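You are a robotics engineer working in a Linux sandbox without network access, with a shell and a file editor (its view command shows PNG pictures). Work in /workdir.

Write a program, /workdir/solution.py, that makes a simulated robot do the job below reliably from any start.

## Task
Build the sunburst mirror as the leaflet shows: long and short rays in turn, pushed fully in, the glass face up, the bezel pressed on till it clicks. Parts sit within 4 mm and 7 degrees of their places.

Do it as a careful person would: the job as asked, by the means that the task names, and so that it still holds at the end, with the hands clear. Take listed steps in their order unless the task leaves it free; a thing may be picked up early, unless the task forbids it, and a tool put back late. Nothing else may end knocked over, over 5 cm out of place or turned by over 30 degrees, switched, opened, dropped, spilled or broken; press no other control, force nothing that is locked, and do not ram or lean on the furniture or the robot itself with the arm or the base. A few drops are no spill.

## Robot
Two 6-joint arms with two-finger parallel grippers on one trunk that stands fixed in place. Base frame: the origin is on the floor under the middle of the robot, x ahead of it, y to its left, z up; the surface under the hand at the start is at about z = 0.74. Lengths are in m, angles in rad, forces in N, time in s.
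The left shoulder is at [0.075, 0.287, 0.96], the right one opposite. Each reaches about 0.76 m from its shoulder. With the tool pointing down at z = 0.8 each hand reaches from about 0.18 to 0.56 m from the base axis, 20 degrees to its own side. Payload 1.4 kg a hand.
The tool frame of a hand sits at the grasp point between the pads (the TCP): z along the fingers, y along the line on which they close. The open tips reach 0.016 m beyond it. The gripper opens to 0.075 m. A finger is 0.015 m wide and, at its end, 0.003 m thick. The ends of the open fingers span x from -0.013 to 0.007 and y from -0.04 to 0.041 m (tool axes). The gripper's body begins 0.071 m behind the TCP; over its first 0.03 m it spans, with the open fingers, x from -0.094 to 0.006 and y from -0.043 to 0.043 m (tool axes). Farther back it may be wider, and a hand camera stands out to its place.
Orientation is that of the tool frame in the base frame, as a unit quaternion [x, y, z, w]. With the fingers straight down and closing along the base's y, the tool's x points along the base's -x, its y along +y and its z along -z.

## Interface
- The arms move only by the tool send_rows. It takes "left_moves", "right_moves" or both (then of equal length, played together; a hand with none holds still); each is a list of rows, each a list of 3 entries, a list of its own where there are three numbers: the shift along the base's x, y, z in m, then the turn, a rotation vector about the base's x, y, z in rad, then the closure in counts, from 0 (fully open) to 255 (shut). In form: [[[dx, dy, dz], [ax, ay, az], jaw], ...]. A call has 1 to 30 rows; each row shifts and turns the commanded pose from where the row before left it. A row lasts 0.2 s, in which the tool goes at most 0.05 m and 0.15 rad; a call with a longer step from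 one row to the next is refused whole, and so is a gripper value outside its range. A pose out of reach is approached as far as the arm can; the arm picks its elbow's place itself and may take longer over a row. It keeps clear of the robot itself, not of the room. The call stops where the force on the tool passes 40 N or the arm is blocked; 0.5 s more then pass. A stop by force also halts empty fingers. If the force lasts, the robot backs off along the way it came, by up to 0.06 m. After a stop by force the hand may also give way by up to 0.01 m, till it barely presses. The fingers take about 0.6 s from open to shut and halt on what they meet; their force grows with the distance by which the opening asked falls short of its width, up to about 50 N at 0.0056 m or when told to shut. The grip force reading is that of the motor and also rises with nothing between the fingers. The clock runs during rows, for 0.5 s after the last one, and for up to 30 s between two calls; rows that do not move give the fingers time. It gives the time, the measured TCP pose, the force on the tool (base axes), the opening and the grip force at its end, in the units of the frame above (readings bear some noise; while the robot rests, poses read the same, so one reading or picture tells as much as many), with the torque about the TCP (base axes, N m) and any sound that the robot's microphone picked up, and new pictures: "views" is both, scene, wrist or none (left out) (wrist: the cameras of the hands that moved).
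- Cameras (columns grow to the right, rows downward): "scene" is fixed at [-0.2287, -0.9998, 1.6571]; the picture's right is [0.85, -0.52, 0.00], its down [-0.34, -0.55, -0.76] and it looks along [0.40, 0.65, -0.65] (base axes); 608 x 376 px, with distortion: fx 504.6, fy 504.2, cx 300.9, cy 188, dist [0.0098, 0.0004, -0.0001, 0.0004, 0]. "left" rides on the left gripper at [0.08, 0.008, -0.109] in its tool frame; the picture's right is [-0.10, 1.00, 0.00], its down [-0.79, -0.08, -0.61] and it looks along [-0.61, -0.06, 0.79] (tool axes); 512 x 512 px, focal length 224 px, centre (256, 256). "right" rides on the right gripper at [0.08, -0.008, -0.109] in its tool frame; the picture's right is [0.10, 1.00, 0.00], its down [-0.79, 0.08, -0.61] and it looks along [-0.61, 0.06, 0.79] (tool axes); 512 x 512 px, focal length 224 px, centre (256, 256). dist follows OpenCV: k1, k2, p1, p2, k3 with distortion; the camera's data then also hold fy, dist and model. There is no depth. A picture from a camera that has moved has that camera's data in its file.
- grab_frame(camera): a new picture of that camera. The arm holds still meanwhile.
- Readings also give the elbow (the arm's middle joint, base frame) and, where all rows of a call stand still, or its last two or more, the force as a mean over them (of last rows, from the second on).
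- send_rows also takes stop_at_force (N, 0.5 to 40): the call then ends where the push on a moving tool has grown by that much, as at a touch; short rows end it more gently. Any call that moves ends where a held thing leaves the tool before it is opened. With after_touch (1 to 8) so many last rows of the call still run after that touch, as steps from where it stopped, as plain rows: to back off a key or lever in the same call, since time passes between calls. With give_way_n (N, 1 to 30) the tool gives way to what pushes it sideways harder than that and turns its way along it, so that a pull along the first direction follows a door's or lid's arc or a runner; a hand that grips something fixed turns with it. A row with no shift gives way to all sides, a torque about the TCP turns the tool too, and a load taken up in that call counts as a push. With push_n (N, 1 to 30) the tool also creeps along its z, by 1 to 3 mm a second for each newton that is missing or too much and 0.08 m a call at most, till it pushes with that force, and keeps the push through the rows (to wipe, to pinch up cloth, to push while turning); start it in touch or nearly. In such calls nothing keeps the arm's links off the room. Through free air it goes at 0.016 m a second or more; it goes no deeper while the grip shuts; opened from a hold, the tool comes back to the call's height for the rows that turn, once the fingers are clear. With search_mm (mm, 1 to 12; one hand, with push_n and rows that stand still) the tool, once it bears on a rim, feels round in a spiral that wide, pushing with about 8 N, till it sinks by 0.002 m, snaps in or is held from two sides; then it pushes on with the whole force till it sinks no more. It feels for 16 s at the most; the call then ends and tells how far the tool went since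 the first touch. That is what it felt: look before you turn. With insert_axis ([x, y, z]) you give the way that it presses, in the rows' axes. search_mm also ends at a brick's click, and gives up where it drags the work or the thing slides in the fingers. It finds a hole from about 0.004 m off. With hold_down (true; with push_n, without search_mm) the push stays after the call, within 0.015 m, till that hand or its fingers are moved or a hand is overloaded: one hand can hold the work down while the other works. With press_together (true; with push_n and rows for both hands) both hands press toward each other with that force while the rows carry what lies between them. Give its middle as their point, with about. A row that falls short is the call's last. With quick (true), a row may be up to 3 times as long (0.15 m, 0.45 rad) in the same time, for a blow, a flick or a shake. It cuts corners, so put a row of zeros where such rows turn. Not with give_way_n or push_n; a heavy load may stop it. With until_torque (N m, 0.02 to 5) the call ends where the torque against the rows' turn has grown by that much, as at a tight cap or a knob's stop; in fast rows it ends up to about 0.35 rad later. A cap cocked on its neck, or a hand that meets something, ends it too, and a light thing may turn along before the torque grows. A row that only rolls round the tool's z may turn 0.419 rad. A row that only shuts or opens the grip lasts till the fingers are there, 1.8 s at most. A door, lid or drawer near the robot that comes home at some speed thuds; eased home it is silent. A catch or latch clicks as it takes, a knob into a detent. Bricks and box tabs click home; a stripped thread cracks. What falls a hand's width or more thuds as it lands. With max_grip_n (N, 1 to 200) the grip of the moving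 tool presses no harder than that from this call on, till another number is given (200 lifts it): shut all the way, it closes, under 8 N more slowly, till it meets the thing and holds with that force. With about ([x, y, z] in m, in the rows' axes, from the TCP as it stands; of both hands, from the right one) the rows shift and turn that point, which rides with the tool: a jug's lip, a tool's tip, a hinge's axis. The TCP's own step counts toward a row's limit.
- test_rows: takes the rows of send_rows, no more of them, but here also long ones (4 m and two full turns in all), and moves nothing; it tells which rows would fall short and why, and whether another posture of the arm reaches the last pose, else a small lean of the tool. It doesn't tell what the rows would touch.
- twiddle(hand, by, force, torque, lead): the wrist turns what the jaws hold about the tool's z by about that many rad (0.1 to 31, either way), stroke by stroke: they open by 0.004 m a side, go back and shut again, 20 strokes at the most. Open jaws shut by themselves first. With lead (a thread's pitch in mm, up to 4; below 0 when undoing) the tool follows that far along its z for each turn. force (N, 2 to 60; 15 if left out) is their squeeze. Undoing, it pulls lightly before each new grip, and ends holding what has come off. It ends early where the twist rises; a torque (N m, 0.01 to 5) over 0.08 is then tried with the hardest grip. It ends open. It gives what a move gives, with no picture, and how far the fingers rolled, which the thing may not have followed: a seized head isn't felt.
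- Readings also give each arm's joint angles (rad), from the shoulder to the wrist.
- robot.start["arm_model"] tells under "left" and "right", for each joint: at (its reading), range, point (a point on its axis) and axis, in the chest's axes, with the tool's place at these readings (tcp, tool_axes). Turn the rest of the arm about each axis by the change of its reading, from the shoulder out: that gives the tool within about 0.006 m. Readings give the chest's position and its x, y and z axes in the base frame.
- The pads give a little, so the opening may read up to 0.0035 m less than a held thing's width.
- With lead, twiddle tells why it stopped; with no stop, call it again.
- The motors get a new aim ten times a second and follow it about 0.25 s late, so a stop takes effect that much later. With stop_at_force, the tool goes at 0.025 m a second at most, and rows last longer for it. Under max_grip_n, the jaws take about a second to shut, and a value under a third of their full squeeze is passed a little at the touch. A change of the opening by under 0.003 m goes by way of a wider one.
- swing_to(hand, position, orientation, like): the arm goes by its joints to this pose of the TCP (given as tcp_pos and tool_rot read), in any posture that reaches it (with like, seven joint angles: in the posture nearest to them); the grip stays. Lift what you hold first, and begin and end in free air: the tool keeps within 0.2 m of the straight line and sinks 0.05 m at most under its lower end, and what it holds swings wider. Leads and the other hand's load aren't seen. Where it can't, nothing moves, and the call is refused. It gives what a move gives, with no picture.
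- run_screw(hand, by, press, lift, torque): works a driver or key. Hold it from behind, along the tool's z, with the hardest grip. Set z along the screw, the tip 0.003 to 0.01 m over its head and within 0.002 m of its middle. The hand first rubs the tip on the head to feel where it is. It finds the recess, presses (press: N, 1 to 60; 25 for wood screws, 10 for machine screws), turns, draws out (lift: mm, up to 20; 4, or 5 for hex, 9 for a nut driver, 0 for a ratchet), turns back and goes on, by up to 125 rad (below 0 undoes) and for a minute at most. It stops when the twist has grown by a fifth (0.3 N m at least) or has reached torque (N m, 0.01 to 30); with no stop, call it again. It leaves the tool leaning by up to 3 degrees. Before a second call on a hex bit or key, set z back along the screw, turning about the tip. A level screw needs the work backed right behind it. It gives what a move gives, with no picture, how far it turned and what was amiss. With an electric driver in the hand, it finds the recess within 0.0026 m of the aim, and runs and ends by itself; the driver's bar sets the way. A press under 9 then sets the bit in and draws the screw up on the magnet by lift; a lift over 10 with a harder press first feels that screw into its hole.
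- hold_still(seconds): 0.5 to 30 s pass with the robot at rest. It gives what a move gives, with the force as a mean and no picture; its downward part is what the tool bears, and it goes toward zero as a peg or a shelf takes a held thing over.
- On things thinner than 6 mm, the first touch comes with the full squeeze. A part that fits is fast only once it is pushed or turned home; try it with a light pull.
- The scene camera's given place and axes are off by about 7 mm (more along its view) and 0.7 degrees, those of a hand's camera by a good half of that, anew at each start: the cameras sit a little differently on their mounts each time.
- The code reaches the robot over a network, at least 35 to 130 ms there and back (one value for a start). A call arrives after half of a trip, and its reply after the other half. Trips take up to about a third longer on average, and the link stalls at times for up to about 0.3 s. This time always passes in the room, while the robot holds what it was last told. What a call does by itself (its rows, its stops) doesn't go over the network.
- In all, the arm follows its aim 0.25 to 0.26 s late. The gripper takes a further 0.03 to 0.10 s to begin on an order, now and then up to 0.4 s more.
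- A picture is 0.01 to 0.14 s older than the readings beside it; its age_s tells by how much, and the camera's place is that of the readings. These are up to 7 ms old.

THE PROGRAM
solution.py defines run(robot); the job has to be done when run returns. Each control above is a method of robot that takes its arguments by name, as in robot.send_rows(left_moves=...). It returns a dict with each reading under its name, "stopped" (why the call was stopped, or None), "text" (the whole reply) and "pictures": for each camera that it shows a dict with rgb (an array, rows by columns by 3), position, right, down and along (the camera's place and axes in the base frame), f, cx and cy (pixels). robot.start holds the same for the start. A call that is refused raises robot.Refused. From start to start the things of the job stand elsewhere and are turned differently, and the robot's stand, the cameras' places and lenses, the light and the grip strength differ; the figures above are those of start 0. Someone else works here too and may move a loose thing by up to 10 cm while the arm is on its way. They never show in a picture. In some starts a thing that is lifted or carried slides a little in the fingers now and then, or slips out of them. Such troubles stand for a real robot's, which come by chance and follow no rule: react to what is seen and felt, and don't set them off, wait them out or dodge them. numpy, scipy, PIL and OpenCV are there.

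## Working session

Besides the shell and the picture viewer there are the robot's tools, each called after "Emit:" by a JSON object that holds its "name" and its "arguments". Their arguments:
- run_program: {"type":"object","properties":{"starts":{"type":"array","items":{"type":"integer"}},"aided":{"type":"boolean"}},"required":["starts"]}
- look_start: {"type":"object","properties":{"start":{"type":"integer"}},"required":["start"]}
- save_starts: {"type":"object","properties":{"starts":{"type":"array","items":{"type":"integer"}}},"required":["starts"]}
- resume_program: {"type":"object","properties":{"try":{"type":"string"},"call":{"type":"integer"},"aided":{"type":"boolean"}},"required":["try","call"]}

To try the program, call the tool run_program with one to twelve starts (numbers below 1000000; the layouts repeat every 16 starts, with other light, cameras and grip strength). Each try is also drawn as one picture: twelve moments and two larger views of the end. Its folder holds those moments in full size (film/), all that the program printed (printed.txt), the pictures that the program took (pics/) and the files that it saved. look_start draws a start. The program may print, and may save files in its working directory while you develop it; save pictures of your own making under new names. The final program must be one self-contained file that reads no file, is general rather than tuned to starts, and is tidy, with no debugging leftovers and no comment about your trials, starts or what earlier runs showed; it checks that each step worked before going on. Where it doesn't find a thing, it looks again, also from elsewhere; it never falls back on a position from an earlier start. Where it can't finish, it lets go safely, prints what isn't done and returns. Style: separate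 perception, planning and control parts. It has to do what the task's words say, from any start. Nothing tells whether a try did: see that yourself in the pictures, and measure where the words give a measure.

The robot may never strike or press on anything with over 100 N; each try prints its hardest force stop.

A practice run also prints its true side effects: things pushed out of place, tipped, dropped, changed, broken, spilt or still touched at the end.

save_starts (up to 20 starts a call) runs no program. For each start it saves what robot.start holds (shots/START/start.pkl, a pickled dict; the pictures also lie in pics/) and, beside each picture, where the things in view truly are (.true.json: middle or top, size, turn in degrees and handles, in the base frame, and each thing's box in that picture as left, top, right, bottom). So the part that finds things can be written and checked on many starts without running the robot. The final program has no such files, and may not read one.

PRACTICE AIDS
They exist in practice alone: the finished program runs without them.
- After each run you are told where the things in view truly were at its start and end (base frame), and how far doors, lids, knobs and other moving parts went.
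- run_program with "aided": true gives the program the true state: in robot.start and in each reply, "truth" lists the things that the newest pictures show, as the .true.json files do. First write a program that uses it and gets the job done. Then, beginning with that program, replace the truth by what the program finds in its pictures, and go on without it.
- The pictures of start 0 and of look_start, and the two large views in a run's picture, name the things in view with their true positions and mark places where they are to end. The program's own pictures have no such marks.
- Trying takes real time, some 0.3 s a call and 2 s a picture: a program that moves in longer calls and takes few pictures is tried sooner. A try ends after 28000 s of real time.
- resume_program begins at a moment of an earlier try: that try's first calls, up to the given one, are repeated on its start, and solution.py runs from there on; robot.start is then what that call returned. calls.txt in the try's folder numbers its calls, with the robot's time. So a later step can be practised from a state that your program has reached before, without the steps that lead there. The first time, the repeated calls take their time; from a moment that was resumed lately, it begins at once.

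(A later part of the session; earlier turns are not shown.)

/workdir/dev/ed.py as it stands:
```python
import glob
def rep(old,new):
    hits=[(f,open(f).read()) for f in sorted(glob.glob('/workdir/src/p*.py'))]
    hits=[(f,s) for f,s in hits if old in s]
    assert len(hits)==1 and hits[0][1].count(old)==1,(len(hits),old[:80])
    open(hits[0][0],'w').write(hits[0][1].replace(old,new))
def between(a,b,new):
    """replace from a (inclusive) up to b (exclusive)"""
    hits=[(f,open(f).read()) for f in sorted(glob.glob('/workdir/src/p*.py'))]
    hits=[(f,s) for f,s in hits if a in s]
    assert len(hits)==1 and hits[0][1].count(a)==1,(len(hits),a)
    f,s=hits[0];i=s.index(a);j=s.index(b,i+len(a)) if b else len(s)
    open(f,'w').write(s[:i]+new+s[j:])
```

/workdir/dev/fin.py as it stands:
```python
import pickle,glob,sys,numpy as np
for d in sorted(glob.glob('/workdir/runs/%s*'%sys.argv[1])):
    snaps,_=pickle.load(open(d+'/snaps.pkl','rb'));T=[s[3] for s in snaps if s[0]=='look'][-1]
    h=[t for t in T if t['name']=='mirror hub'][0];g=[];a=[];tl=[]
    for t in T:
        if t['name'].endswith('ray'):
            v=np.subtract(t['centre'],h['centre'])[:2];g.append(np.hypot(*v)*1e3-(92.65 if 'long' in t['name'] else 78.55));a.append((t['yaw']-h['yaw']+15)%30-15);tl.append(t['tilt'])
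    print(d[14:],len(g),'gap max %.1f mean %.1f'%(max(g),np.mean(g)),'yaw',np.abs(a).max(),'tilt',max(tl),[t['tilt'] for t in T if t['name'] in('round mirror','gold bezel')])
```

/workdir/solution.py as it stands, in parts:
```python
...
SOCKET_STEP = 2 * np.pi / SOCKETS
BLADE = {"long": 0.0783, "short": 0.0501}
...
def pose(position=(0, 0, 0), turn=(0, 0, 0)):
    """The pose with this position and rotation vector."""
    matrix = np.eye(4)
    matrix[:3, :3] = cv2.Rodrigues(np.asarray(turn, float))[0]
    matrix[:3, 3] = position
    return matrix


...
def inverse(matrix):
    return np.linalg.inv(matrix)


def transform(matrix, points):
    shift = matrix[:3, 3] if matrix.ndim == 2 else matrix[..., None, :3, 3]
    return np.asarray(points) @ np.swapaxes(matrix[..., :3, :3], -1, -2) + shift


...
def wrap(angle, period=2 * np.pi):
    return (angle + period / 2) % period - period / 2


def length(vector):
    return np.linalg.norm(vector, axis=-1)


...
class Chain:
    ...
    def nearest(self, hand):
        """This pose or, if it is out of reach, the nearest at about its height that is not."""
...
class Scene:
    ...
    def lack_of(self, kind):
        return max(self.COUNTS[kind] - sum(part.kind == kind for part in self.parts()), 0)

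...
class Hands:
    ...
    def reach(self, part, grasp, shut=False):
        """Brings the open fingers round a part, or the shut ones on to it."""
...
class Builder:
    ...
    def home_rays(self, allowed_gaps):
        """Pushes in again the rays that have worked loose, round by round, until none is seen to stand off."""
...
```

```bash
cd /workdir; wc -l src/*; cat src/p0_base.py src/p4_job.py
```

```text
   183 src/p0_base.py
   752 src/p1_perception.py
   380 src/p2_planning.py
   154 src/p3_control.py
   547 src/p4_job.py
  2016 total
"""Builds the sunburst mirror: six long rays, six short rays, the glass, the bezel."""
from contextlib import suppress
from copy import copy
from dataclasses import dataclass
from itertools import product

import cv2
import numpy as np
from scipy import ndimage
from scipy.optimize import least_squares
from scipy.spatial.transform import Rotation

# ======================================================================================
# Geometry of the parts and of the robot
# ======================================================================================
# Poses are 4 x 4 matrices in the base frame. The frame of a hand lies between the ends of
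# its fingers: x points away from the hand's camera and z points up the fingers.
# The frame of a ray lies at the middle of its shoulder, with x towards its point.
# The frame of a round part lies at the middle of its underside.

TABLE_Z = 0.74
SIDES = {"left": 1, "right": -1}
NAMES = {"hub": "hub", "long": "long ray", "short": "short ray", "mirror": "mirror", "bezel": "bezel"}

HUB_RADIUS, HUB_TOP = 0.064, 0.022
SOCKETS, SOCKET_Z, SOCKET_WIDTH = 12, 0.011, 0.011
SOCKET_STEP = 2 * np.pi / SOCKETS
BLADE = {"long": 0.0783, "short": 0.0501}
TENON, RAY_WIDTH, RAY_THICKNESS = 0.021, 0.0164, 0.012
MIRROR_RADIUS, MIRROR_TOP = 0.029, 0.014
BEZEL_RADIUS, BEZEL_BORE, BEZEL_TOP = 0.047, 0.024, 0.025

# Sections through a finger: z, least x, greatest x, thickness.
FINGER = np.array([(0.0, -0.0053, 0.0068, 0.0027), (0.0285, -0.007, 0.0272, 0.0065), (0.08, -0.0095, 0.064, 0.0245)])
FULL_OPENING = 0.075
ROW_SECONDS = 0.2


class Failure(Exception):
    """A step did not work."""


def pose(position=(0, 0, 0), turn=(0, 0, 0)):
    """The pose with this position and rotation vector."""
    matrix = np.eye(4)
    matrix[:3, :3] = cv2.Rodrigues(np.asarray(turn, float))[0]
    matrix[:3, 3] = position
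    return matrix


def level_pose(xy, height, yaw):
    """The upright pose at a height above the table."""
    return pose((xy[0], xy[1], TABLE_Z + height), (0, 0, yaw))


def inverse(matrix):
    return np.linalg.inv(matrix)


def transform(matrix, points):
    shift = matrix[:3, 3] if matrix.ndim == 2 else matrix[..., None, :3, 3]
    return np.asarray(points) @ np.swapaxes(matrix[..., :3, :3], -1, -2) + shift


def raised(matrix, height):
    return pose((0, 0, height)) @ matrix


def twist_between(start, end):
    """Shift and rotation vector, in base axes, that lead from one pose to another."""
    turn = Rotation.from_matrix(end[..., :3, :3] @ np.swapaxes(start[..., :3, :3], -1, -2))
    return np.concatenate([end[..., :3, 3] - start[..., :3, 3], turn.as_rotvec()], axis=-1)


def twisted(start, twist):
    end = pose(turn=twist[3:]) @ start
    end[:3, 3] = start[:3, 3] + twist[:3]
    return end


def yaw_of(matrix):
    return np.arctan2(matrix[1, 0] - matrix[0, 1], matrix[0, 0] + matrix[1, 1])


def heading(angle):
    return np.array([np.cos(angle), np.sin(angle)])


def wrap(angle, period=2 * np.pi):
    return (angle + period / 2) % period - period / 2


def length(vector):
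    return np.linalg.norm(vector, axis=-1)


HAND_IN_TOOL = pose((0.001, 0, 0.016), (0, np.pi, 0))
WRIST_IN_HAND = np.array([0.045, 0.0, 0.0])


class Chain:
    """The kinematics of one arm, with the errors that calibration finds in its joints."""

    JOINTS = [0, 1, 3, 4, 5, 6]
    MARGINS = np.array([0.1, 0.1, 0.62, 0.09, 0.1, 0.08])
    WORTH = np.array([1, 1, 0.4, 1, 1, 1])  # of the room to a limit: a nearly straight elbow adds little reach
    # An offset for each joint, the sag of three of them, and a shift of the whole arm.
    ERROR_SPREAD = np.array([0.012, 0.02, 0.02, 0.04, 0.03, 0.04, 0.015, 0.015, 0.015, 0.012, 0.004, 0.005])

    def __init__(self, start, side):
        model = start["arm_model"][side]
        chest, chest_axes = np.array(start["chest position"]), np.array(start["chest axes"])
        self.sign = SIDES[side]
        self.zero = np.array(model["at"])[self.JOINTS]
        self.low, self.high = np.array(model["range"])[self.JOINTS].T
        self.limits = self.low + self.MARGINS, self.high - np.minimum(self.MARGINS, 0.1)
        self.points = np.array(model["point"])[self.JOINTS] @ chest_axes + chest
        axes = np.array(model["axis"])[self.JOINTS] @ chest_axes
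        self.axes = axes / length(axes)[:, None]
        self.skews = np.cross(np.eye(3), self.axes[:, None])
        tool_turn = Rotation.from_matrix((np.array(model["tool_axes"]) @ chest_axes).T)
        self.hand = pose(model["tcp"] @ chest_axes + chest, tool_turn.as_rotvec()) @ HAND_IN_TOOL
        self.shoulder = self.points[0, :2]
        self.errors = np.zeros(len(self.ERROR_SPREAD))

    def nominal(self, angles):
        """Hand pose and Jacobian of the faultless arm, for one or many sets of angles."""
        change = (angles - self.zero)[..., None, None]
        turns = np.eye(3) + np.sin(change) * self.skews + (1 - np.cos(change)) * (self.skews @ self.skews)
        steps = np.zeros(angles.shape + (4, 4))
        steps[..., :3, :3], steps[..., 3, 3] = turns, 1
        steps[..., :3, 3] = self.points - (turns @ self.points[..., None])[..., 0]
        for joint in range(1, 6):
            steps[..., joint, :, :] = steps[..., joint - 1, :, :] @ steps[..., joint, :, :]
        hand = steps[..., 5, :, :] @ self.hand
        axes = (steps[..., :3, :3] @ self.axes[..., None])[..., 0]
        points = (steps[..., :3, :3] @ self.points[..., None])[..., 0] + steps[..., :3, 3]
        columns = np.concatenate([np.cross(axes, hand[..., None, :3, 3] - points), axes], axis=-1)
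        return hand, np.swapaxes(columns, -1, -2)

    def _calibrated(self, angles):
        links = angles + self.errors[:6]
        links[..., 1:4] += self.errors[6:9] * np.sin(np.cumsum(angles[..., 1:4], axis=-1))
        hand, jacobian = self.nominal(links)
        hand[..., :3, 3] += self.errors[9:]
        return hand, jacobian

    def forward(self, angles):
        return self._calibrated(angles)[0]

    def jacobian(self, angles):
        return self._calibrated(angles)[1]

    def unrolled(self, angles):
        """The pose that the hand would have without its roll. The wrist is fixed in this frame."""
        return self.forward(angles * (1, 1, 1, 1, 1, 0))

    def solve(self, hands):
        """Motor angles for one or many hand poses, and the room (rad) left to the limits."""
        wrist = hands[..., :2, 3] + hands[..., :2, :3] @ (WRIST_IN_HAND + (0, 0, 0.18)) - self.shoulder
        azimuth = np.arctan2(wrist[..., 1], wrist[..., 0])
        yaw = np.arctan2(-hands[..., 0, 1], hands[..., 1, 1])
        angles = np.zeros(azimuth.shape + (6,)) + (0, 0.7, 1.6, 0.85, np.pi / 2, 0)
        angles[..., 0], angles[..., 5] = -self.sign * azimuth, self.sign * wrap(yaw - azimuth)
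        for _ in range(16):
            reached, jacobian = self._calibrated(angles)
            miss = twist_between(reached, hands)
            if np.abs(miss).max() < 1e-5:
                break
            across = np.swapaxes(jacobian, -1, -2)
            step = np.linalg.solve(across @ jacobian + 1e-5 * np.eye(6), across @ miss[..., None])[..., 0]
            angles = angles + step / np.maximum(1, np.abs(step).max(axis=-1, keepdims=True) / 0.4)
        room = np.minimum(angles - self.limits[0], self.limits[1] - angles)
        return angles, np.where(np.abs(miss).max(axis=-1) < 1e-3, (room * self.WORTH).min(axis=-1), -1.0)

    def nearest(self, hand):
        """This pose or, if it is out of reach, the nearest at about its height that is not."""
        angles, room = self.solve(hand)
        if room >= 0:
            return hand
        fit = least_squares(lambda angles: twist_between(self.forward(angles), hand) / (0.01, 0.01, 0.002, 0.1, 0.1, 0.1),
                            np.clip(angles, *self.limits), bounds=self.limits)
        return self.forward(fit.x)


class Hands:
    """What the two arms can do with the parts. One works at a time while the other rests aside."""

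    def __init__(self, robot):
        self.arms = {side: Arm(robot, side) for side in SIDES}
        self.arm = self.arms["left"]
        self.scene = Scene()
        chains = {side: arm.chain for side, arm in self.arms.items()}
        self.planner = Planner(self.scene, chains, robot.start["chest position"])
        self.view = None

    def use(self, side):
        if side != self.arm.side:
            self.rest()
            self.arm = self.arms[side]
        return self.arm

    def heard_click(self):
        return any(sound in arm.heard for arm in self.arms.values() for sound in ("snap", "click"))

    def rest(self):
        self.travel(stance(self.arm.sign, *REST))

    def rise(self):
        """Takes the hand, with what it holds, up and clear of the parts."""
        arm, hand = self.arm, self.arm.hand
        base = arm.held.pose[2, 3] if arm.held else hand[2, 3]
        lack = TABLE_Z + self.planner.hover - base
        if lack > 0.015 and not arm.held:
            arm.move(backed_off(hand, lack), speed=0.07, roughly=True)
        elif lack > 0.015:
            low, shift = raised(hand, 0.017), self.planner.way_out(arm.held) * (base < TABLE_Z + 0.015)
            way = [low, pose((*shift, 0)) @ low] if shift.any() else []
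            arm.move(*way, pose((*shift, lack)) @ hand, speed=0.07, roughly=True)

    def travel(self, goal, opening=None):
        self.rise()
        self.arm.opening = self.arm.opening if opening is None else opening
        self.arm.move(*self.planner.route(self.arm.side, self.arm.hand, goal), roughly=True)

    def look(self, afresh=True):
        """Brings the hand, what it holds and the scene up to date, and returns the parts in view.
        After a small move it can build on the last look instead of starting afresh."""
        arm = self.arm
        if afresh:
            arm.adopt(arm.chain.forward(arm.angles))
        view = self.view = arm.view()
        seen = self.scene.observe(view, levelling(0.002, 0.006 if afresh else 0.002), arm.held)
        arm.adopt(view.hand)
        if arm.held:
            self._check_grip()
            view = view.without([self.scene.hub] if arm.held.pose[2, 3] < TABLE_Z + 0.018 else [])
            view.edges(arm.held, 3)
            if afresh or arm.held.support < 0.55:
                view.fit([arm.held], SLIPPING, reaches=(12, 6, 3, 2))
                arm.in_hand = inverse(view.hand) @ arm.held.pose
        return seen

    def find(self, part, afresh=True, plainly=True):
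        """Looks and makes sure that a part is there: seen plainly, or at least not seen to be gone."""
        seen = self.look(afresh)
        if part not in (seen if plainly else self.scene.parts()):
            self.scene.doubt(part)
            raise Failure(f"the {NAMES[part.kind]} is not where it was")

    def line_up(self, point, goal, tolerance):
        """Looks and trims until a frame on the held part is at a pose in the hub's frame."""
        for _ in range(3):
            self.find(self.scene.hub, afresh=False)
            if not self.arm.trim(self.arm.in_hand @ point, self.scene.hub.pose @ goal, tolerance):
                return

    def _check_grip(self):
        kind = self.arm.held.kind
        if not -0.003 < self.arm.width - GRIP_WIDTH[kind] < 0.006:
            raise Failure(f"the {NAMES[kind]} is not in the fingers as it should be")

    def reach(self, part, grasp, shut=False):
        """Brings the open fingers round a part, or the shut ones on to it."""
        arm, opening = self.arm, opening_for(part.kind, 0 if shut else slant_of(part.kind, grasp))
        for _ in range(3):
            expected = part.pose @ grasp
            self.travel(poised(expected), max(opening, 0.05))
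            self.find(part, plainly=not shut)
            hand = part.pose @ grasp
            change = twist_between(expected, hand)
            if length(change[3:]) > 0.4 or length(change[:3]) > 0.03:
                break
            if length(change[:3]) < 0.015:
                arm.opening, near = 0.003 if shut else opening, backed_off(hand, 0.024)
                arm.move(near, speed=0.08, roughly=True)
                arm.trim(np.eye(4), near, (0.003, 0.002, 0.006, 0.0012 / opening, 0.04, 0.04))
                return arm.move(hand, speed=0.035, free=False)
        raise Failure(f"the {NAMES[part.kind]} has moved")

    def grip(self, part):
        arm = self.arm
        arm.set_jaws(0)
        grasp = inverse(part.pose) @ arm.hand
        arm.held, arm.in_hand = part, inverse(slanted(grasp, -slant_of(part.kind, grasp)))
        part.pose, part.solids = arm.hand @ arm.in_hand, SOLIDS[part.kind]
        self._check_grip()

    def release(self, gap=0.012):
        self.arm.held = None
        self.arm.set_jaws(self.arm.width + gap)

    def take(self, part, move):
        if move.side is None:
            self.scene.doubt(part)
            raise Failure(f"no arm can grip the {NAMES[part.kind]}")
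        self.use(move.side)
        self.planner.misses.append(part.pose @ move.grasp)
        self.reach(part, move.grasp)
        self.grip(part)
        self.planner.misses.pop()

    def carry_over(self, target):
        """Takes the held part to above a pose and makes sure that no loose part has got there."""
        self.travel(raised(target, TABLE_Z + HOVER - target[2, 3]) @ inverse(self.arm.in_hand))
        self.look()
        if self.planner.is_taken(self.arm.held, target):
            raise Failure(f"the place for the {NAMES[self.arm.held.kind]} is taken")

    def set_down(self, target):
        arm, part = self.arm, self.arm.held
        hand = target @ inverse(arm.in_hand)
        arm.move(raised(hand, np.clip(arm.hand[2, 3] - hand[2, 3], 0.004, 0.024)), speed=0.08, roughly=True)
        arm.move(raised(hand, -0.002), speed=0.025, free=False, roughly=True)
        self.release()
        part.pose = Part.lying(part.kind, part.xy, part.yaw).pose

    def drag(self, ray, move):
        """Draws a ray along the table with the fingertips."""
        arm, shift = self.use(move.side), move.target @ inverse(ray.pose)
        self.planner.misses.append(ray.pose @ move.grasp)
        self.reach(ray, move.grasp, shut=True)
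        pressing = raised(arm.hand, -0.002)
        arm.move(pressing, shift @ pressing, speed=0.04, force=(0, 0, -3), free=False, roughly=True)
        ray.pose = pose((*(arm.hand - pressing)[:2, 3], 0)) @ ray.pose
        self.rise()
        arm.set_jaws(FULL_OPENING)
        self.find(ray)
        self.planner.misses.pop()

    def park(self, part):
        """Moves a part out of the work area. A ray that is hard to grip where it lies is only dragged nearer."""
        move = self.planner.parking_move(part)
        dragging = self.planner.dragging_move(part) if part.kind in BLADE and move.cost > 6.5 else move
        if dragging.cost < move.cost:
            return self.drag(part, dragging)
< truncated lines 344-438 >
....look_around()

    def survey(self):
        """Looks over the table with both hands, and learns their errors from the same pictures."""
        shots = []
        for arm in self.hands.arms.values():
            arm.move(stance(arm.sign, *REST))
        for arm in self.hands.arms.values():
            pictures, postures = [], []
            for place in SURVEY:
                arm.move(stance(arm.sign, *place))
                pictures.append(arm.picture())
                postures.append(arm.angles)
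            arm.tint = table_tint(pictures)
            arm.mount = find_mount(pictures, arm.mount, arm.tint)
            for picture, angles in zip(pictures + [self.start_pictures[arm.side]], postures + [arm.chain.zero]):
                view = View(picture, arm.chain.forward(angles), arm.mount, arm.tint, FULL_OPENING)
                shots.append((arm.chain, angles, view, level_roughly(view)))
        calibrate(shots)
        distances = {part: length(part.centre - view.camera[:3, 3]) for *_, view, found in shots for part in found}
        for part in sorted(distances, key=lambda part: (part.shown < 0.9, distances[part])):
            self.scene.note(part, close=False)
        for *_, view, found in shots:
            self.scene.map_free_space(view, found)
        self.planner.choose_spot()

    def look_around(self):
        """Looks from one place after another until no part is missing."""
        hands = self.hands
        sides = sorted(SIDES, key=lambda side: side != hands.arm.side)
        for side, place in [*product(sides, SEARCH), *product(sides[::-1], SURVEY)]:
            hands.travel(stance(hands.use(side).sign, *place), FULL_OPENING)
            seen = hands.look()
            self.scene.map_free_space(hands.view, seen)
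            if not self.scene.missing():
                break
        self.given_up = self.scene.missing()

    def search(self, kind):
        """Looks around if parts have gone missing. Returns those of this kind that are not yet fitted."""
        def wanted():
            return [part for part in self.scene.parts() if part.kind == kind and part not in self.scene.fitted.values()]

        self.given_up = min(self.given_up, self.scene.missing())
        if self.scene.missing() > self.given_up or not wanted():
            self.look_around()
        if not wanted():
            raise Failure(f"no {NAMES[kind]} can be found")
        return wanted()

    def study_hub(self):
        """Finds the sockets from the side and learns the grain, by which they are known from above."""
        hands, hub = self.hands, self.search("hub")[0]
        last = None
        for aside, height, lean in ((0.155, 0.14, 0.68), (0.135, 0.155, 0.55), (0.18, 0.14, 0.7), (0.16, 0.17, 0.5)):
            views = [viewpoint(hub.xy, azimuth, aside, height, lean, hands.arm.mount) for azimuth in np.arange(-1.6, 1.7, 0.2)]
            side, hand = self.planner.best_pose(views, FULL_OPENING)
            hands.use(side)
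            hands.travel(hand, FULL_OPENING)
            hands.find(hub)
            turn, plainness = socket_turn(hands.view, hub)
            if plainness > 0.04:
                if last is not None and abs(turn) < 0.02:
                    self.scene.place_hub(hub.pose @ pose(turn=(0, 0, turn / 2)))
                    self.scene.grain.learn(hands.view, hub)
                    return
                turn += SOCKET_STEP * round((self.scene.grain.axis(hands.view, hub) - turn) / SOCKET_STEP)
                self.scene.place_hub(hub.pose @ pose(turn=(0, 0, turn)))
                last = turn
        raise Failure("the sockets of the hub cannot be made out")

    def clear_work_area(self):
        for _ in range(2 * SOCKETS):
            if not self.planner.in_the_way():
                return
            self.persist(self.park_one)

    def park_one(self):
        for part in self.planner.in_the_way()[:1]:
            self.hands.park(part)

    def fit_rays(self):
        """Fills the empty sockets, the long rays first."""
        for _ in range(3):
            for kind in sorted(ray_kind(number) for number in range(SOCKETS) if number not in self.scene.fitted):
                self.persist(self.fit_ray, kind)
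            self.home_rays((0.0015, 0.0023, 0.003))
            if len(self.scene.rays()) == SOCKETS:
                return
        raise Failure("the rays do not stay in")

    def fit_ray(self, kind):
        hands, scene, planner = self.hands, self.scene, self.planner
        self.search(kind)
        self.clear_work_area()
        ray = planner.next_ray(self.search(kind), hands.arm.side)
        side = self.feeding_side(ray)
        number = self.present_socket(kind, side)
        hands.take(ray, planner.move(ray, {side: ([lane(scene.socket(number))], [0])}))
        hands.carry_over(lane(scene.socket(number)))
        for heights in self.FEELING_HEIGHTS:
            self.lay_in_lane(ray, number)
            self.grip_level(ray)
            if any(self.enter_socket(ray, number, height) for height in heights) and self.push_home(ray, number):
                hands.release()
                return scene.attach(ray, number)
        self.lay_in_lane(ray, number)
        raise Failure("a ray does not find its socket")

    def feeding_side(self, ray):
        """The arm that is to feed a ray. One that is awkward to take straight to a lane is first laid nearer."""
        move = self.planner.feeding_move(ray, self.hands.arm.side)
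        if move.cost > 1.5 and move.cost >= 1 + self.planner.parking_move(ray).cost:
            self.hands.park(ray)
            move = self.planner.feeding_move(ray, self.hands.arm.side)
        return move.side or self.hands.arm.side

    def present_socket(self, kind, side):
        """Turns an empty socket to an arm's lane and returns its number."""
        for _ in range(5):
            number, turn = self.planner.next_socket(kind, side)
            if abs(turn) < np.radians(9) and length(self.scene.hub.xy - self.planner.spot) < 0.014:
                return number
            self.hands.slide_hub(np.clip(turn, -1.7, 1.7), side)
        raise Failure("the hub does not follow the hand")

    def check_lane(self, ray, number):
        miss = twist_between(ray.pose, lane(self.scene.socket(number)))
        if length(miss[:2]) > 0.025 or abs(miss[5]) > 0.25:
            raise Failure("the hub has moved")

    def lay_in_lane(self, ray, number):
        self.check_lane(ray, number)
        self.hands.set_down(lane(self.scene.socket(number)))

    def grip_level(self, ray):
        """Takes a ray anew as it lies in the lane, so that the table gives its height and level."""
        hands, arm = self.hands, self.hands.arm
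        miss = twist_between(arm.hand, ray.pose @ RAY_GRIP)
        if length(miss[:3]) > 0.005 or length(miss[3:]) > 0.06:
            hands.reach(ray, RAY_GRIP)
        hands.grip(ray)
        hands.find(self.scene.hub)
        ray.pose = Part.lying(ray.kind, ray.xy, ray.yaw).pose
        hands.view.fit([ray])
        arm.in_hand = inverse(arm.hand) @ ray.pose

    def enter_socket(self, ray, number, height):
        """Lifts the held ray and feels up the hub's side with its tenon. Returns whether that slips in."""
        hands, scene, arm = self.hands, self.scene, self.hands.arm
        self.check_lane(ray, number)
        end, start = pose((-TENON, 0, 0)), socket_in_hub(number) @ pose((0.004, 0, height), (0, -0.01, 0))
        arm.move(scene.hub.pose @ start @ inverse(arm.in_hand @ end), speed=0.03)
        hands.line_up(end, start, (0.0035, 0.001, 0.0008, 0.04, 0.025, 0.025))
        socket = scene.socket(number)
        for path in feeling_paths(height):
            arm.feel(arm.in_hand @ end, transform(socket, path))
            hands.find(scene.hub, afresh=False)
            if scene.gap(ray, number) < TENON - 0.0035:
                return True
        return False

    def push_in(self, number, height=0.0):
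        """Pushes the held ray in until its shoulder shoves the hub along."""
        arm = self.hands.arm
        arm.move(self.scene.socket(number) @ pose((-0.005, 0, height)) @ inverse(arm.in_hand), speed=0.025, free=False)

    def push_home(self, ray, number):
        """Pushes until the held ray is seen to be home. Returns whether it got there."""
        for height in (0, -0.0008, 0.0008):
            self.push_in(number, height)
            self.hands.find(self.scene.hub, afresh=False)
            if not self.HOME < self.scene.gap(ray, number) < 0.012:
                break
        return self.scene.gap(ray, number) < self.NEARLY_HOME

    def home_rays(self, allowed_gaps):
        """Pushes in again the rays that have worked loose, round by round, until none is seen to stand off."""
        self.checked = False
        for allowed in allowed_gaps:
            self.persist(self.offer_rays)
            standing_off = [number for number, gap in self.persist(self.inspect_rays).items() if gap > allowed]
            if not standing_off:
                self.checked = True
                return
            for number in sorted(standing_off, key=lambda number: -self.hands.arm.sign * self.scene.socket(number)[1, 3]):
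                with suppress(Failure):
                    self.reseat_ray(number)
                self.hands.let_go()

    def offer_rays(self):
        """While its collar is free, turns the hub so that no ray points straight at the robot, where neither hand could grip it."""
        turn = wrap(SOCKET_STEP / 2 - self.scene.hub.yaw, SOCKET_STEP)
        if "mirror" not in self.scene.fitted and (abs(turn) > np.radians(6) or length(self.scene.hub.xy - self.planner.spot) > 0.025):
            self.clear_work_area()
            self.hands.slide_hub(turn, self.hands.arm.side)

    def inspect_rays(self):
        """Measures from above how far each ray stands off its socket."""
        hands, scene = self.hands, self.scene
        gaps = {number: [] for number in scene.rays()}
        first, second = sorted(SIDES, key=lambda side: side != hands.arm.side)
        stations = []
        for side in (first, first, second, second, second, first):
            points = [scene.fitted[number].point for number in scene.rays() if len(gaps[number]) < 2]
            if not points:
                break
            stations.append(self.planner.overlook(side, hands.use(side).mount, points, stations))
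            hands.travel(stations[-1], FULL_OPENING)
            hands.find(scene.hub)
            for number, gap in scene.measure_rays(hands.view).items():
                gaps[number].append(gap)
        return {number: np.median(gaps[number] or [np.inf]) for number in scene.rays()}

    def reseat_ray(self, number):
        ray, hands = self.scene.fitted[number], self.hands
        offers = {side: ([self.scene.socket(number)], [0.3 * (side != hands.arm.side)]) for side in SIDES}
        hands.take(ray, self.planner.move(ray, offers))
        self.push_in(number)
        hands.release()
        self.scene.attach(ray, number)

    def stack(self, kind, heights):
        """Fetches a round part and lowers it on to the middle of the hub, lining it up at these heights."""
        hands, scene = self.hands, self.scene
        part = self.search(kind)[-1]
        seats = [level_pose(scene.hub.xy, HUB_TOP, part.yaw + turn) for turn in np.arange(-3, 3, 0.5)]
        move = self.planner.move(part, dict.fromkeys(SIDES, (seats, np.zeros(len(seats)))))
        hands.take(part, move)
        hands.carry_over(move.target)
        arm, tolerance = hands.arm, (0.0007, 0.0007, 0.0012, 0.025, 0.025, 0.06)
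        seat = pose((0, 0, HUB_TOP), (0, 0, yaw_of(move.target) - scene.hub.yaw))
        arm.move(scene.hub.pose @ raised(seat, heights[0] + 0.002) @ inverse(arm.in_hand), speed=0.04)
        for height in heights:
            hands.line_up(np.eye(4), raised(seat, height), tolerance)
        arm.trim(arm.in_hand, scene.hub.pose @ raised(seat, 0.001), tolerance)
        hands.release(0.006)
        scene.attach(part, kind)

    def fit_mirror(self):
        if "mirror" not in self.scene.fitted:
            self.stack("mirror", [0.006])
        self.settle_mirror()

    def settle_mirror(self):
        """Jogs the mirror between loose fingers, two ways, so that it drops from the collar's rim into it."""
        hands, hub, mirror = self.hands, self.scene.hub, self.scene.fitted["mirror"]
        arm = hands.arm
        azimuth = np.arctan2(*(hub.xy - arm.chain.shoulder)[::-1])
        for turn in (-0.8, 0.8):
            hands.reach(mirror, pose((0, 0, 0.006), (0, 0, azimuth + turn - mirror.yaw)))
            arm.set_jaws(2 * MIRROR_RADIUS + 0.003)
            middle = level_pose(hub.xy, HUB_TOP + 0.006, azimuth + turn)
            arm.move(*[middle @ pose((0, aside, 0)) for aside in (0.006, -0.006, 0)], speed=0.02, free=False)
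            arm.set_jaws(FULL_OPENING)

    def fit_bezel(self):
        """Puts the bezel on and presses it. If it does not click, it comes off again and the mirror is settled anew."""
        if "bezel" not in self.scene.fitted:
            for arm in self.hands.arms.values():
                arm.heard = ""
            self.stack("bezel", [0.018, 0.008])
        self.clicked = any(self.press_bezel(turn) for turn in (-0.7, 0.8))
        if not self.clicked:
            self.hands.park(self.scene.fitted["bezel"])
            self.settle_mirror()
            raise Failure("the bezel does not click")

    def press_bezel(self, turn):
        """Presses on two sides of the bezel, harder and harder. Returns whether it has clicked."""
        hands, hub, arm = self.hands, self.scene.hub, self.hands.arm
        yaw = np.arctan2(*(hub.xy - arm.chain.shoulder)[::-1]) + turn * arm.sign
        hands.travel(level_pose(hub.xy, self.planner.hover, yaw), 0.066)
        hands.find(hub)
        top = level_pose(hub.xy, HUB_TOP + BEZEL_TOP, yaw)
        arm.move(raised(top, 0.012), top, speed=0.04, free=False)
        for force in (8, 15, 22, 29):
            arm.follow([arm.angles], force=(0, 0, -force))
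            if hands.heard_click():
                break
        arm.move(raised(arm.hand, 0.04), speed=0.05, roughly=True)
        return hands.heard_click()

    def undone(self):
        rays = SOCKETS - len(self.scene.rays())
        steps = {f"fitting {rays} of the rays": rays, "checking that the rays are fully in": not self.checked,
                 "laying the mirror in": "mirror" not in self.scene.fitted, "pressing the bezel on": not self.clicked}
        return [step for step, open_ in steps.items() if open_]


def run(robot):
    builder = Builder(robot)
    try:
        builder.build()
    except (Failure, robot.Refused) as failure:
        print(f"Stopped: {failure}.")
    for step in (builder.hands.let_go, builder.hands.rest):
        with suppress(Failure, robot.Refused):
            step()
    print("Not done: " + "; ".join(builder.undone()) + "." if builder.undone() else "The sunburst mirror is built.")
```

```bash
cd /workdir; sed -n 155,262p src/p4_job.py
```

```text
        self.scene.detach(part)
        self.carry_over(move.target)
        self.set_down(move.target)

    def slide_hub(self, turn, favoured):
        """Slides the hub by its collar to the work spot, turning it on the way."""
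        hub = self.scene.hub
        target = level_pose(self.planner.spot, 0, hub.yaw + turn)
        self.take(hub, self.planner.move(hub, {side: ([target], [side != favoured]) for side in SIDES}))
        if self.planner.in_the_way():
            raise Failure("a part has got in the hub's way")
        arm, self.arm.held = self.arm, None
        height = arm.hand[2, 3] - TABLE_Z
        end = target @ inverse(arm.in_hand)
        arm.move(raised(end, TABLE_Z + height - end[2, 3]), speed=0.07, pivot=np.zeros(3), force=(0, 0, 1), free=False)
        reached = arm.hand @ arm.in_hand
        self.scene.place_hub(level_pose(reached[:2, 3], 0, yaw_of(reached)))
        self.release()
        self.rise()
        self.find(hub)

    def lay_aside(self, rolls):
        """Sets the held part down on a free place, rolled about its x as far as the arm can, by one of these angles."""
        arm, part = self.arm, self.arm.held
        targets, costs = self.planner.parking(part)
        hands = np.concatenate([targets @ pose((0, 0, 0.01 * abs(roll)), (roll, 0, 0)) for roll in rolls]) @ inverse(arm.in_hand)
        costs = np.concatenate([costs - 30 * abs(roll) for roll in rolls])
        hand = self.planner.best_pose(hands, OPENING[part.kind], [part], [arm.side], costs)[1]
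        self.travel(raised(hand, HOVER))
        self.set_down(hand @ arm.in_hand)

    def let_go(self):
        """Leaves whatever the hand holds on a safe place and draws the hand back.
        A ray that is held on edge is tipped over as it is set down."""
        arm, part = self.arm, self.arm.held
        if part in self.scene.loose and arm.width > 0.006:
            in_socket = part.kind in BLADE and length(part.pose[:2, 3] - self.scene.hub.xy) < HUB_RADIUS + TENON + 0.004
            if part.kind in BLADE and arm.width < RAY_THICKNESS + 0.001 and not in_socket:
                self.lay_aside((0.85, -0.85, 0))
            elif part.pose[2, 3] > TABLE_Z + 0.018:
                self.lay_aside((0,))
            else:
                self.set_down(Part.lying(part.kind, part.xy + 0.028 * in_socket * heading(part.yaw), part.yaw).pose)
        elif part or arm.opening == 0:
            self.scene.doubt(part)
            self.release()
        self.rise()


# ======================================================================================
# The job
# ======================================================================================

class Builder:
    """The steps of the leaflet."""

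    ATTEMPTS = 7
    HOME, NEARLY_HOME = 0.0012, 0.003
    FEELING_HEIGHTS = [(-0.0009, -0.0015), (-0.0009, 0.0002), (-0.002, 0.001)]

    def __init__(self, robot):
        self.hands = Hands(robot)
        self.scene, self.planner = self.hands.scene, self.hands.planner
        self.start_pictures = robot.start["pictures"]
        self.given_up = 0  # how many parts the last search left unfound
        self.clicked = self.checked = False

    def build(self):
        self.survey()
        self.persist(self.study_hub)
        self.fit_rays()
        self.persist(self.fit_mirror)
        self.persist(self.fit_bezel)
        self.home_rays((0.002, 0.0025, 0.003))

    def persist(self, step, *arguments):
        """Repeats a step, after freeing the hand and a fresh look, until it works."""
        for attempt in range(self.ATTEMPTS):
            try:
                if attempt:
                    self.recover()
                return step(*arguments)
            except Failure:
                if attempt == self.ATTEMPTS - 1:
                    raise

    def recover(self):
        hands = self.hands
        hands.let_go()
        with suppress(Failure):
            hands.travel(backed_off(hands.arm.hand, max(TABLE_Z + 0.11 - hands.arm.hand[2, 3], 0)), FULL_OPENING)
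        hands.look()
        if self.scene.missing() > self.given_up:
            self.look_around()

    def survey(self):
        """Looks over the table with both hands, and learns their errors from the same pictures."""
        shots = []
        for arm in self.hands.arms.values():
            arm.move(stance(arm.sign, *REST))
        for arm in self.hands.arms.values():
            pictures, postures = [], []
            for place in SURVEY:
                arm.move(stance(arm.sign, *place))
                pictures.append(arm.picture())
                postures.append(arm.angles)
            arm.tint = table_tint(pictures)
            arm.mount = find_mount(pictures, arm.mount, arm.tint)
```

```bash
cd /workdir; cat src/p*.py > solution.py; awk 'length>130{print FILENAME": "FNR": "length}' src/p*.py; awk '{ if (length>120) n++ } END {print n}' solution.py; python3 -c "import solution"; grep -n "measure_rays" -A32 src/p1_perception.py | head -80
```

```text
src/p1_perception.py: 642: 136
src/p2_planning.py: 281: 132
src/p2_planning.py: 367: 134
src/p4_job.py: 439: 132
src/p4_job.py: 441: 134
36
740:    def measure_rays(self, view):
741-        """The gaps of the fitted rays that are in plain view, by socket. Sockets seen to be empty are freed."""
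742-        gaps, view = {}, view.without(part for part in self.assembly() if part.kind not in BLADE)
743-        for number in self.rays():
744-            guesses = [self._seated(number, gap) for gap in (0, 0.008, 0.016)]
745-            for guess in guesses:
746-                view.fit([guess], np.array([0.01, 0.0003, 0, 0, 0, 0.03]))
747-            ray = max(guesses, key=lambda guess: guess.support)
748-            if ray.shown > 0.6 and ray.support > 0.6 and sample(view.open, view.project(ray.point[None]))[0] > 0.9:
749-                self.fitted[number].pose, gaps[number] = ray.pose, self.gap(ray, number)
750-            elif view.lacks(self._seated(number, 0.025)):
751-                del self.fitted[number]
752-        return gaps
```

```bash
cd /workdir; python3 dev/rs.py 048 | cut -c1-200 | head -70; python3 dev/fin.py 048 | cut -c1-200; sed -n 640,644p src/p1_perception.py; sed -n 279,283p src/p2_planning.py; sed -n 364,369p src/p2_planning.py
```

```text
048_start135 7 2.2 -> 0.5  580 1172 take short@[280 24]/164 right c0.9 [18 0 -4][ 0 0 -12] ->[296 19]/165
048_start137 8 2.2 -> -1.1  608 1215 take long@[255 70]/136 right c0.9 [18 0 -3][ 0 0 -24] ->[276 50]/136
048_start137 9 1.8 -> 1.0  619 1242 take short@[247 26]/165 right c2.7 [25 0 -2][ 0 10 -24] ->[262 22]/165
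048_start137 2 3.3 -> 1.0  627 1256 take long@[390 -63]/-43 right c0.4 [18 0 -4][ 0 0 -12] ->[367 -41]/-45
048_start138 7 2.3 -> 0.4  579 1162 take short@[332 24]/168 right c0.9 [18 0 -4][ 0 0 12] ->[348 21]/166
048_start138 8 3.7 -> 0.6  590 1188 take long@[315 -24]/-163 left c0.8 [18 0 -4][ 0 0 12] ->[347 -14]/-164
048_start138 9 2.4 -> 0.7  599 1212 take short@[354 -55]/-134 left c0.2 [18 0 -4][0 0 0] ->[366 -42]/-134
048_start138 10 2.1 -> -0.7  713 1432 take long@[392 -91]/-99 left c0.3 [18 0 -4][ 0 0 -12] ->[397 -61]/-101
048_start139 4 1.5 -> 0.6  565 1168 take long@[267 -24]/-163 left c1.4 [18 0 -3][ 0 -10 -12] ->[296 -15]/-164
048_start142 4 1.5 -> 1.0  573 1174 take long@[291 70]/136 right c0.7 [18 0 -4][ 0 0 -12] ->[312 49]/136
048_start142 5 2.8 -> -0.4  583 1200 take short@[281 23]/164 right c0.7 [18 0 -4][ 0 0 -12] ->[297 19]/166
048_start142 6 4.0 -> 0.4  591 1214 take long@[265 -23]/-164 left c0.9 [18 0 -4][ 0 0 -12] ->[298 -14]/-164
048_start142 10 3.4 -> 0.0  600 1239 take long@[426 -63]/-45 left c0.3 [18 0 -4][ 0 0 -12] ->[403 -40]/-44
048_start142 7 1.6 -> -0.0  608 1258 take short@[303 -50]/-133 left c0.2 [18 0 -4][0 0 0] ->[313 -39]/-134
048_start142 8 1.6 -> -0.8  616 1274 take long@[335 -86]/-104 left c0.1 [18 0 -4][0 0 0] ->[342 -57]/-104
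048_start142 4 2.1 -> 0.4  713 1477 take long@[289 73]/135 right c0.7 [18 0 -4][ 0 0 -12] ->[311 51]/136
048_start145 8 4.1 -> 0.2  532 1082 take long@[288 71]/137 right c0.6 [9 0 -4][0 0 0] ->[312 49]/135
048_start145 2 1.8 -> -0.6  542 1105 take long@[426 -63]/-46 right c0.2 [18 0 -4][0 0 0] ->[405 -42]/-45
048_start147 2 2.2 -> -1.2  595 1255 take long@[453 27]/14 left c0.3 [18 0 -4][ 0 0 -12] ->[422 19]/16
048_start147 7 1.8 -> 1.2  604 1276 take short@[281 24]/166 right c2.6 [25 0 -3][ 0 10 -12] ->[297 20]/166
048_start147 8 2.6 -> -0.1  613 1298 take long@[268 -22]/-164 left c0.9 [9 0 -4][0 0 0] ->[299 -14]/-165
048_start147 0 1.8 -> -0.5  623 1325 take long@[428 -66]/-46 left c0.4 [18 0 -3][ 0 0 -24] ->[407 -44]/-45
048_start147 7 2.0 -> 1.9  729 1543 take short@[283 23]/165 right c2.1 [9 0 -3][ 0 10 0] ->[299 19]/165
048_start149 8 1.7 -> 0.2  550 1148 take long@[393 -96]/-75 right c0.3 [18 0 -4][0 0 0] ->[385 -66]/-75
048_start149 6 1.9 -> -0.1  558 1164 take long@[305 -70]/-135 left c0.5 [18 0 -4][0 0 0] ->[326 -48]/-135
048_start149 5 2.6 -> 0.1  568 1186 take short@[293 -21]/-167 left c0.7 [9 0 -4][0 0 0] ->[310 -17]/-166
048_start149 4 2.9 -> 0.7  576 1200 take long@[280 24]/164 right c0.8 [9 0 -4][0 0 0] ->[310 15]/164
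048_start149 3 3.8 -> -0.3  585 1224 take short@[315 57]/137 right c0.2 [18 0 -4][0 0 0] ->[329 44]/135
048_start153 8 2.6 -> -1.2  602 1234 take long@[253 69]/136 right c0.9 [18 0 -3][ 0 0 -24] ->[275 48]/135
048_start153 10 1.6 -> 1.1  612 1258 take long@[234 -19]/-167 left c6.6 [25 0 -2][ 0 -10 -35] ->[262 -12]/-165
048_start169 6 2.5 -> -0.4  625 1305 take long@[345 96]/76 left c0.4 [18 0 -4][0 0 0] ->[338 66]/76
048_start169 8 2.3 -> -0.6  634 1326 take long@[255 69]/134 right c0.9 [18 0 -3][ 0 0 -24] ->[277 48]/135
048_start169 9 2.3 -> 2.5  644 1350 take short@[245 25]/164 right c2.9 [18 0 -2][ 0 10 -24] ->[261 21]/165
048_start169 10 2.2 -> 2.1  652 1364 take long@[232 -22]/-165 left c5.6 [25 0 -2][ 0 -10 -35] ->[260 -14]/-165
048_start169 2 2.2 -> -1.3  661 1390 take long@[390 -65]/-44 left c0.2 [18 0 -4][ 0 0 -12] ->[368 -44]/-46
048_start169 11 1.6 -> 1.3  669 1408 take short@[266 -54]/-135 left c1.4 [18 0 -3][ 0 0 -35] ->[277 -43]/-135
048_start169 9 2.5 -> 2.0  688 1458 take short@[245 23]/164 right c2.9 [18 0 -2][ 0 10 -24] ->[261 18]/165
048_start169 10 3.2 -> 2.4  706 1504 take long@[233 -22]/-165 left c5.4 [25 0 -2][ 0 -10 -35] ->[263 -14]/-165
048_start169 9 2.3 -> 3.2  806 1697 take short@[248 25]/166 right c3.0 [25 0 -2][ 0 10 -24] ->[264 21]/165
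048_start169 10 2.4 -> 0.4  816 1722 take long@[233 -22]/-165 left c9.3 [18 0 -2][ 0 -20 -24] ->[261 -14]/-165
048_start169 9 3.2 -> 2.3  839 1788 take short@[248 22]/165 right c3.0 [25 0 -2][ 0 10 -24] ->[265 18]/166
048_start135 12 gap max 1.7 mean 1.0 yaw 1.0 tilt 2 [0, 0]
048_start136 12 gap max 1.7 mean 0.7 yaw 2.0 tilt 2 [0, 0]
048_start137 12 gap max 1.5 mean 0.8 yaw 2.0 tilt 2 [0, 0]
048_start138 12 gap max 2.5 mean 0.9 yaw 2.0 tilt 2 [0, 0]
048_start139 12 gap max 2.2 mean 1.0 yaw 2.0 tilt 2 [0, 0]
048_start142 12 gap max 1.5 mean 0.4 yaw 2.0 tilt 2 [0, 0]
048_start143 12 gap max 1.5 mean 0.7 yaw 1.0 tilt 2 [0, 0]
048_start145 12 gap max 2.2 mean 1.0 yaw 2.0 tilt 2 [0, 0]
048_start147 12 gap max 2.2 mean 1.0 yaw 1.0 tilt 2 [0, 0]
048_start149 12 gap max 1.5 mean 0.5 yaw 2.0 tilt 2 [0, 0]
048_start153 12 gap max 2.2 mean 1.0 yaw 2.0 tilt 2 [0, 0]
048_start169 12 gap max 3.2 mean 1.1 yaw 2.0 tilt 2 [0, 0]
    def _may_be_loose(self, found):
        """Whether a part that is seen can be other than one that is fitted. One too many has to be seen clearly."""
        if not self.lack_of(found.kind) and (found.support * found.shown < 0.65 or all(part.kind != found.kind for part in self.loose)):
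            return False
        discs = found.footprint()
        touches = inverse(start) @ [pose(transform(start, (share * BLADE[ray.kind], 0, top)) - 0.0045 * ways[best], (0, 0, yaw))
                                    @ pose(turn=(0, pitch, 0)) @ pose((-0.006 * np.sign(pitch), 0, 0)) for share, yaw, pitch
                                    in product((0.12, 0.3, 0.5), np.linspace(-1.2, 1.2, 13), (-0.75, -0.55, -0.3, 0.3, 0.45, 0.57))]
        costs = {side: resemblance(start @ touches, self.misses) + self.hand_cost(side, start @ touches, 0, [ray])
                 + self.hand_cost(side, targets[best] @ touches, 0, [ray]) for side in SIDES}
        cluttered = length(line[0] - line[-1]) > 0.06 and self.scene.space.clearance(line, True)[4:-4].min() < 0.04
        level = TABLE_Z + (0.1 if cluttered else self.hover)
        for limit in line[:, 0].max() - np.arange(0, 0.11, 0.02):
            ends = [chain.nearest(pose((min(limit - hand[0, 3], 0), 0, max(level - hand[2, 3], 0))) @ hand) for hand in (start, goal)]
            if self._wall_clearance(side, straight_path(chain, chain.solve(ends[0])[0], ends[1], 0.05)).min() > 0.02:
                break
```

```bash
cd /workdir/dev; cat > /tmp/e.py <<'EOF'
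from ed import *
rep('''        if not self.lack_of(found.kind) and (found.support * found.shown < 0.65 or all(part.kind != found.kind for part in self.loose)):
            return False
''','''        credible = found.support * found.shown >= 0.65 and any(part.kind == found.kind for part in self.loose)
        if not credible and not self.lack_of(found.kind):
            return False
''')
rep('''        touches = inverse(start) @ [pose(transform(start, (share * BLADE[ray.kind], 0, top)) - 0.0045 * ways[best], (0, 0, yaw))
                                    @ pose(turn=(0, pitch, 0)) @ pose((-0.006 * np.sign(pitch), 0, 0)) for share, yaw, pitch
                                    in product((0.12, 0.3, 0.5), np.linspace(-1.2, 1.2, 13), (-0.75, -0.55, -0.3, 0.3, 0.45, 0.57))]
''','''        spots = transform(start, [(share * BLADE[ray.kind], 0, top) for share in (0.12, 0.3, 0.5)]) - 0.0045 * ways[best]
        leans = [pose(turn=(0, pitch, 0)) @ pose((-0.006 * np.sign(pitch), 0, 0))
                 for pitch in (-0.75, -0.55, -0.3, 0.3, 0.45, 0.57)]
        touches = inverse(start) @ [pose(spot, (0, 0, yaw)) @ lean
                                    for spot, yaw, lean in product(spots, np.linspace(-1.2, 1.2, 13), leans)]
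''')
rep('''            ends = [chain.nearest(pose((min(limit - hand[0, 3], 0), 0, max(level - hand[2, 3], 0))) @ hand) for hand in (start, goal)]
''','''            ends = [chain.nearest(pose((min(limit - hand[0, 3], 0), 0, max(level - hand[2, 3], 0))) @ hand)
                    for hand in (start, goal)]
''')
rep('''        """While its collar is free, turns the hub so that no ray points straight at the robot, where neither hand could grip it."""
        turn = wrap(SOCKET_STEP / 2 - self.scene.hub.yaw, SOCKET_STEP)
        if "mirror" not in self.scene.fitted and (abs(turn) > np.radians(6) or length(self.scene.hub.xy - self.planner.spot) > 0.025):
''','''        """While its collar is free, turns the hub so that no ray points straight at the robot, out of both hands' reach."""
        turn = wrap(SOCKET_STEP / 2 - self.scene.hub.yaw, SOCKET_STEP)
        astray = abs(turn) > np.radians(6) or length(self.scene.hub.xy - self.planner.spot) > 0.025
        if astray and "mirror" not in self.scene.fitted:
''')
rep("self.home_rays((0.002, 0.0025, 0.003))","self.home_rays((0.0017, 0.0024, 0.003))")
EOF
PYTHONPATH=. python3 /tmp/e.py; cd ..; cat src/p*.py > solution.py; python3 -c "import solution"; diff -r dev/src_048 src; timeout 300 dev/dry 0 1 | tail -20
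```

```text
diff -r dev/src_048/p1_perception.py src/p1_perception.py
642c642,643
<         if not self.lack_of(found.kind) and (found.support * found.shown < 0.65 or all(part.kind != found.kind for part in self.loose)):
---
>         credible = found.support * found.shown >= 0.65 and any(part.kind == found.kind for part in self.loose)
>         if not credible and not self.lack_of(found.kind):
diff -r dev/src_048/p2_planning.py src/p2_planning.py
279,281c279,283
<         touches = inverse(start) @ [pose(transform(start, (share * BLADE[ray.kind], 0, top)) - 0.0045 * ways[best], (0, 0, yaw))
<                                     @ pose(turn=(0, pitch, 0)) @ pose((-0.006 * np.sign(pitch), 0, 0)) for share, yaw, pitch
<                                     in product((0.12, 0.3, 0.5), np.linspace(-1.2, 1.2, 13), (-0.75, -0.55, -0.3, 0.3, 0.45, 0.57))]
---
>         spots = transform(start, [(share * BLADE[ray.kind], 0, top) for share in (0.12, 0.3, 0.5)]) - 0.0045 * ways[best]
>         leans = [pose(turn=(0, pitch, 0)) @ pose((-0.006 * np.sign(pitch), 0, 0))
>                  for pitch in (-0.75, -0.55, -0.3, 0.3, 0.45, 0.57)]
>         touches = inverse(start) @ [pose(spot, (0, 0, yaw)) @ lean
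>                                     for spot, yaw, lean in product(spots, np.linspace(-1.2, 1.2, 13), leans)]
367c369,370
<             ends = [chain.nearest(pose((min(limit - hand[0, 3], 0), 0, max(level - hand[2, 3], 0))) @ hand) for hand in (start, goal)]
---
>             ends = [chain.nearest(pose((min(limit - hand[0, 3], 0), 0, max(level - hand[2, 3], 0))) @ hand)
>                     for hand in (start, goal)]
diff -r dev/src_048/p4_job.py src/p4_job.py
228c228
<         self.home_rays((0.002, 0.0025, 0.003))
---
>         self.home_rays((0.0017, 0.0024, 0.003))
439c439
<         """While its collar is free, turns the hub so that no ray points straight at the robot, where neither hand could grip it."""
---
>         """While its collar is free, turns the hub so that no ray points straight at the robot, out of both hands' reach."""
441c441,442
<         if "mirror" not in self.scene.fitted and (abs(turn) > np.radians(6) or length(self.scene.hub.xy - self.planner.spot) > 0.025):
---
>         astray = abs(turn) > np.radians(6) or length(self.scene.hub.xy - self.planner.spot) > 0.025
>         if astray and "mirror" not in self.scene.fitted:
0 0 681s 
1 0 689s 
2 0 707s 
3 0 697s 
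4 0 655s 
5 0 757s  s(682,-286):9
6 0 710s 
7 0 687s 
8 0 709s  | oak 7 held 2/11 carry_over>travel>rise [ 355 -373]
9 0 738s 
10 0 701s 
11 0 660s 
12 0 670s  m(565,528):10
13 0 706s 
14 0 678s 
15 0 685s  l(633,228):10 l(626,107):6
```

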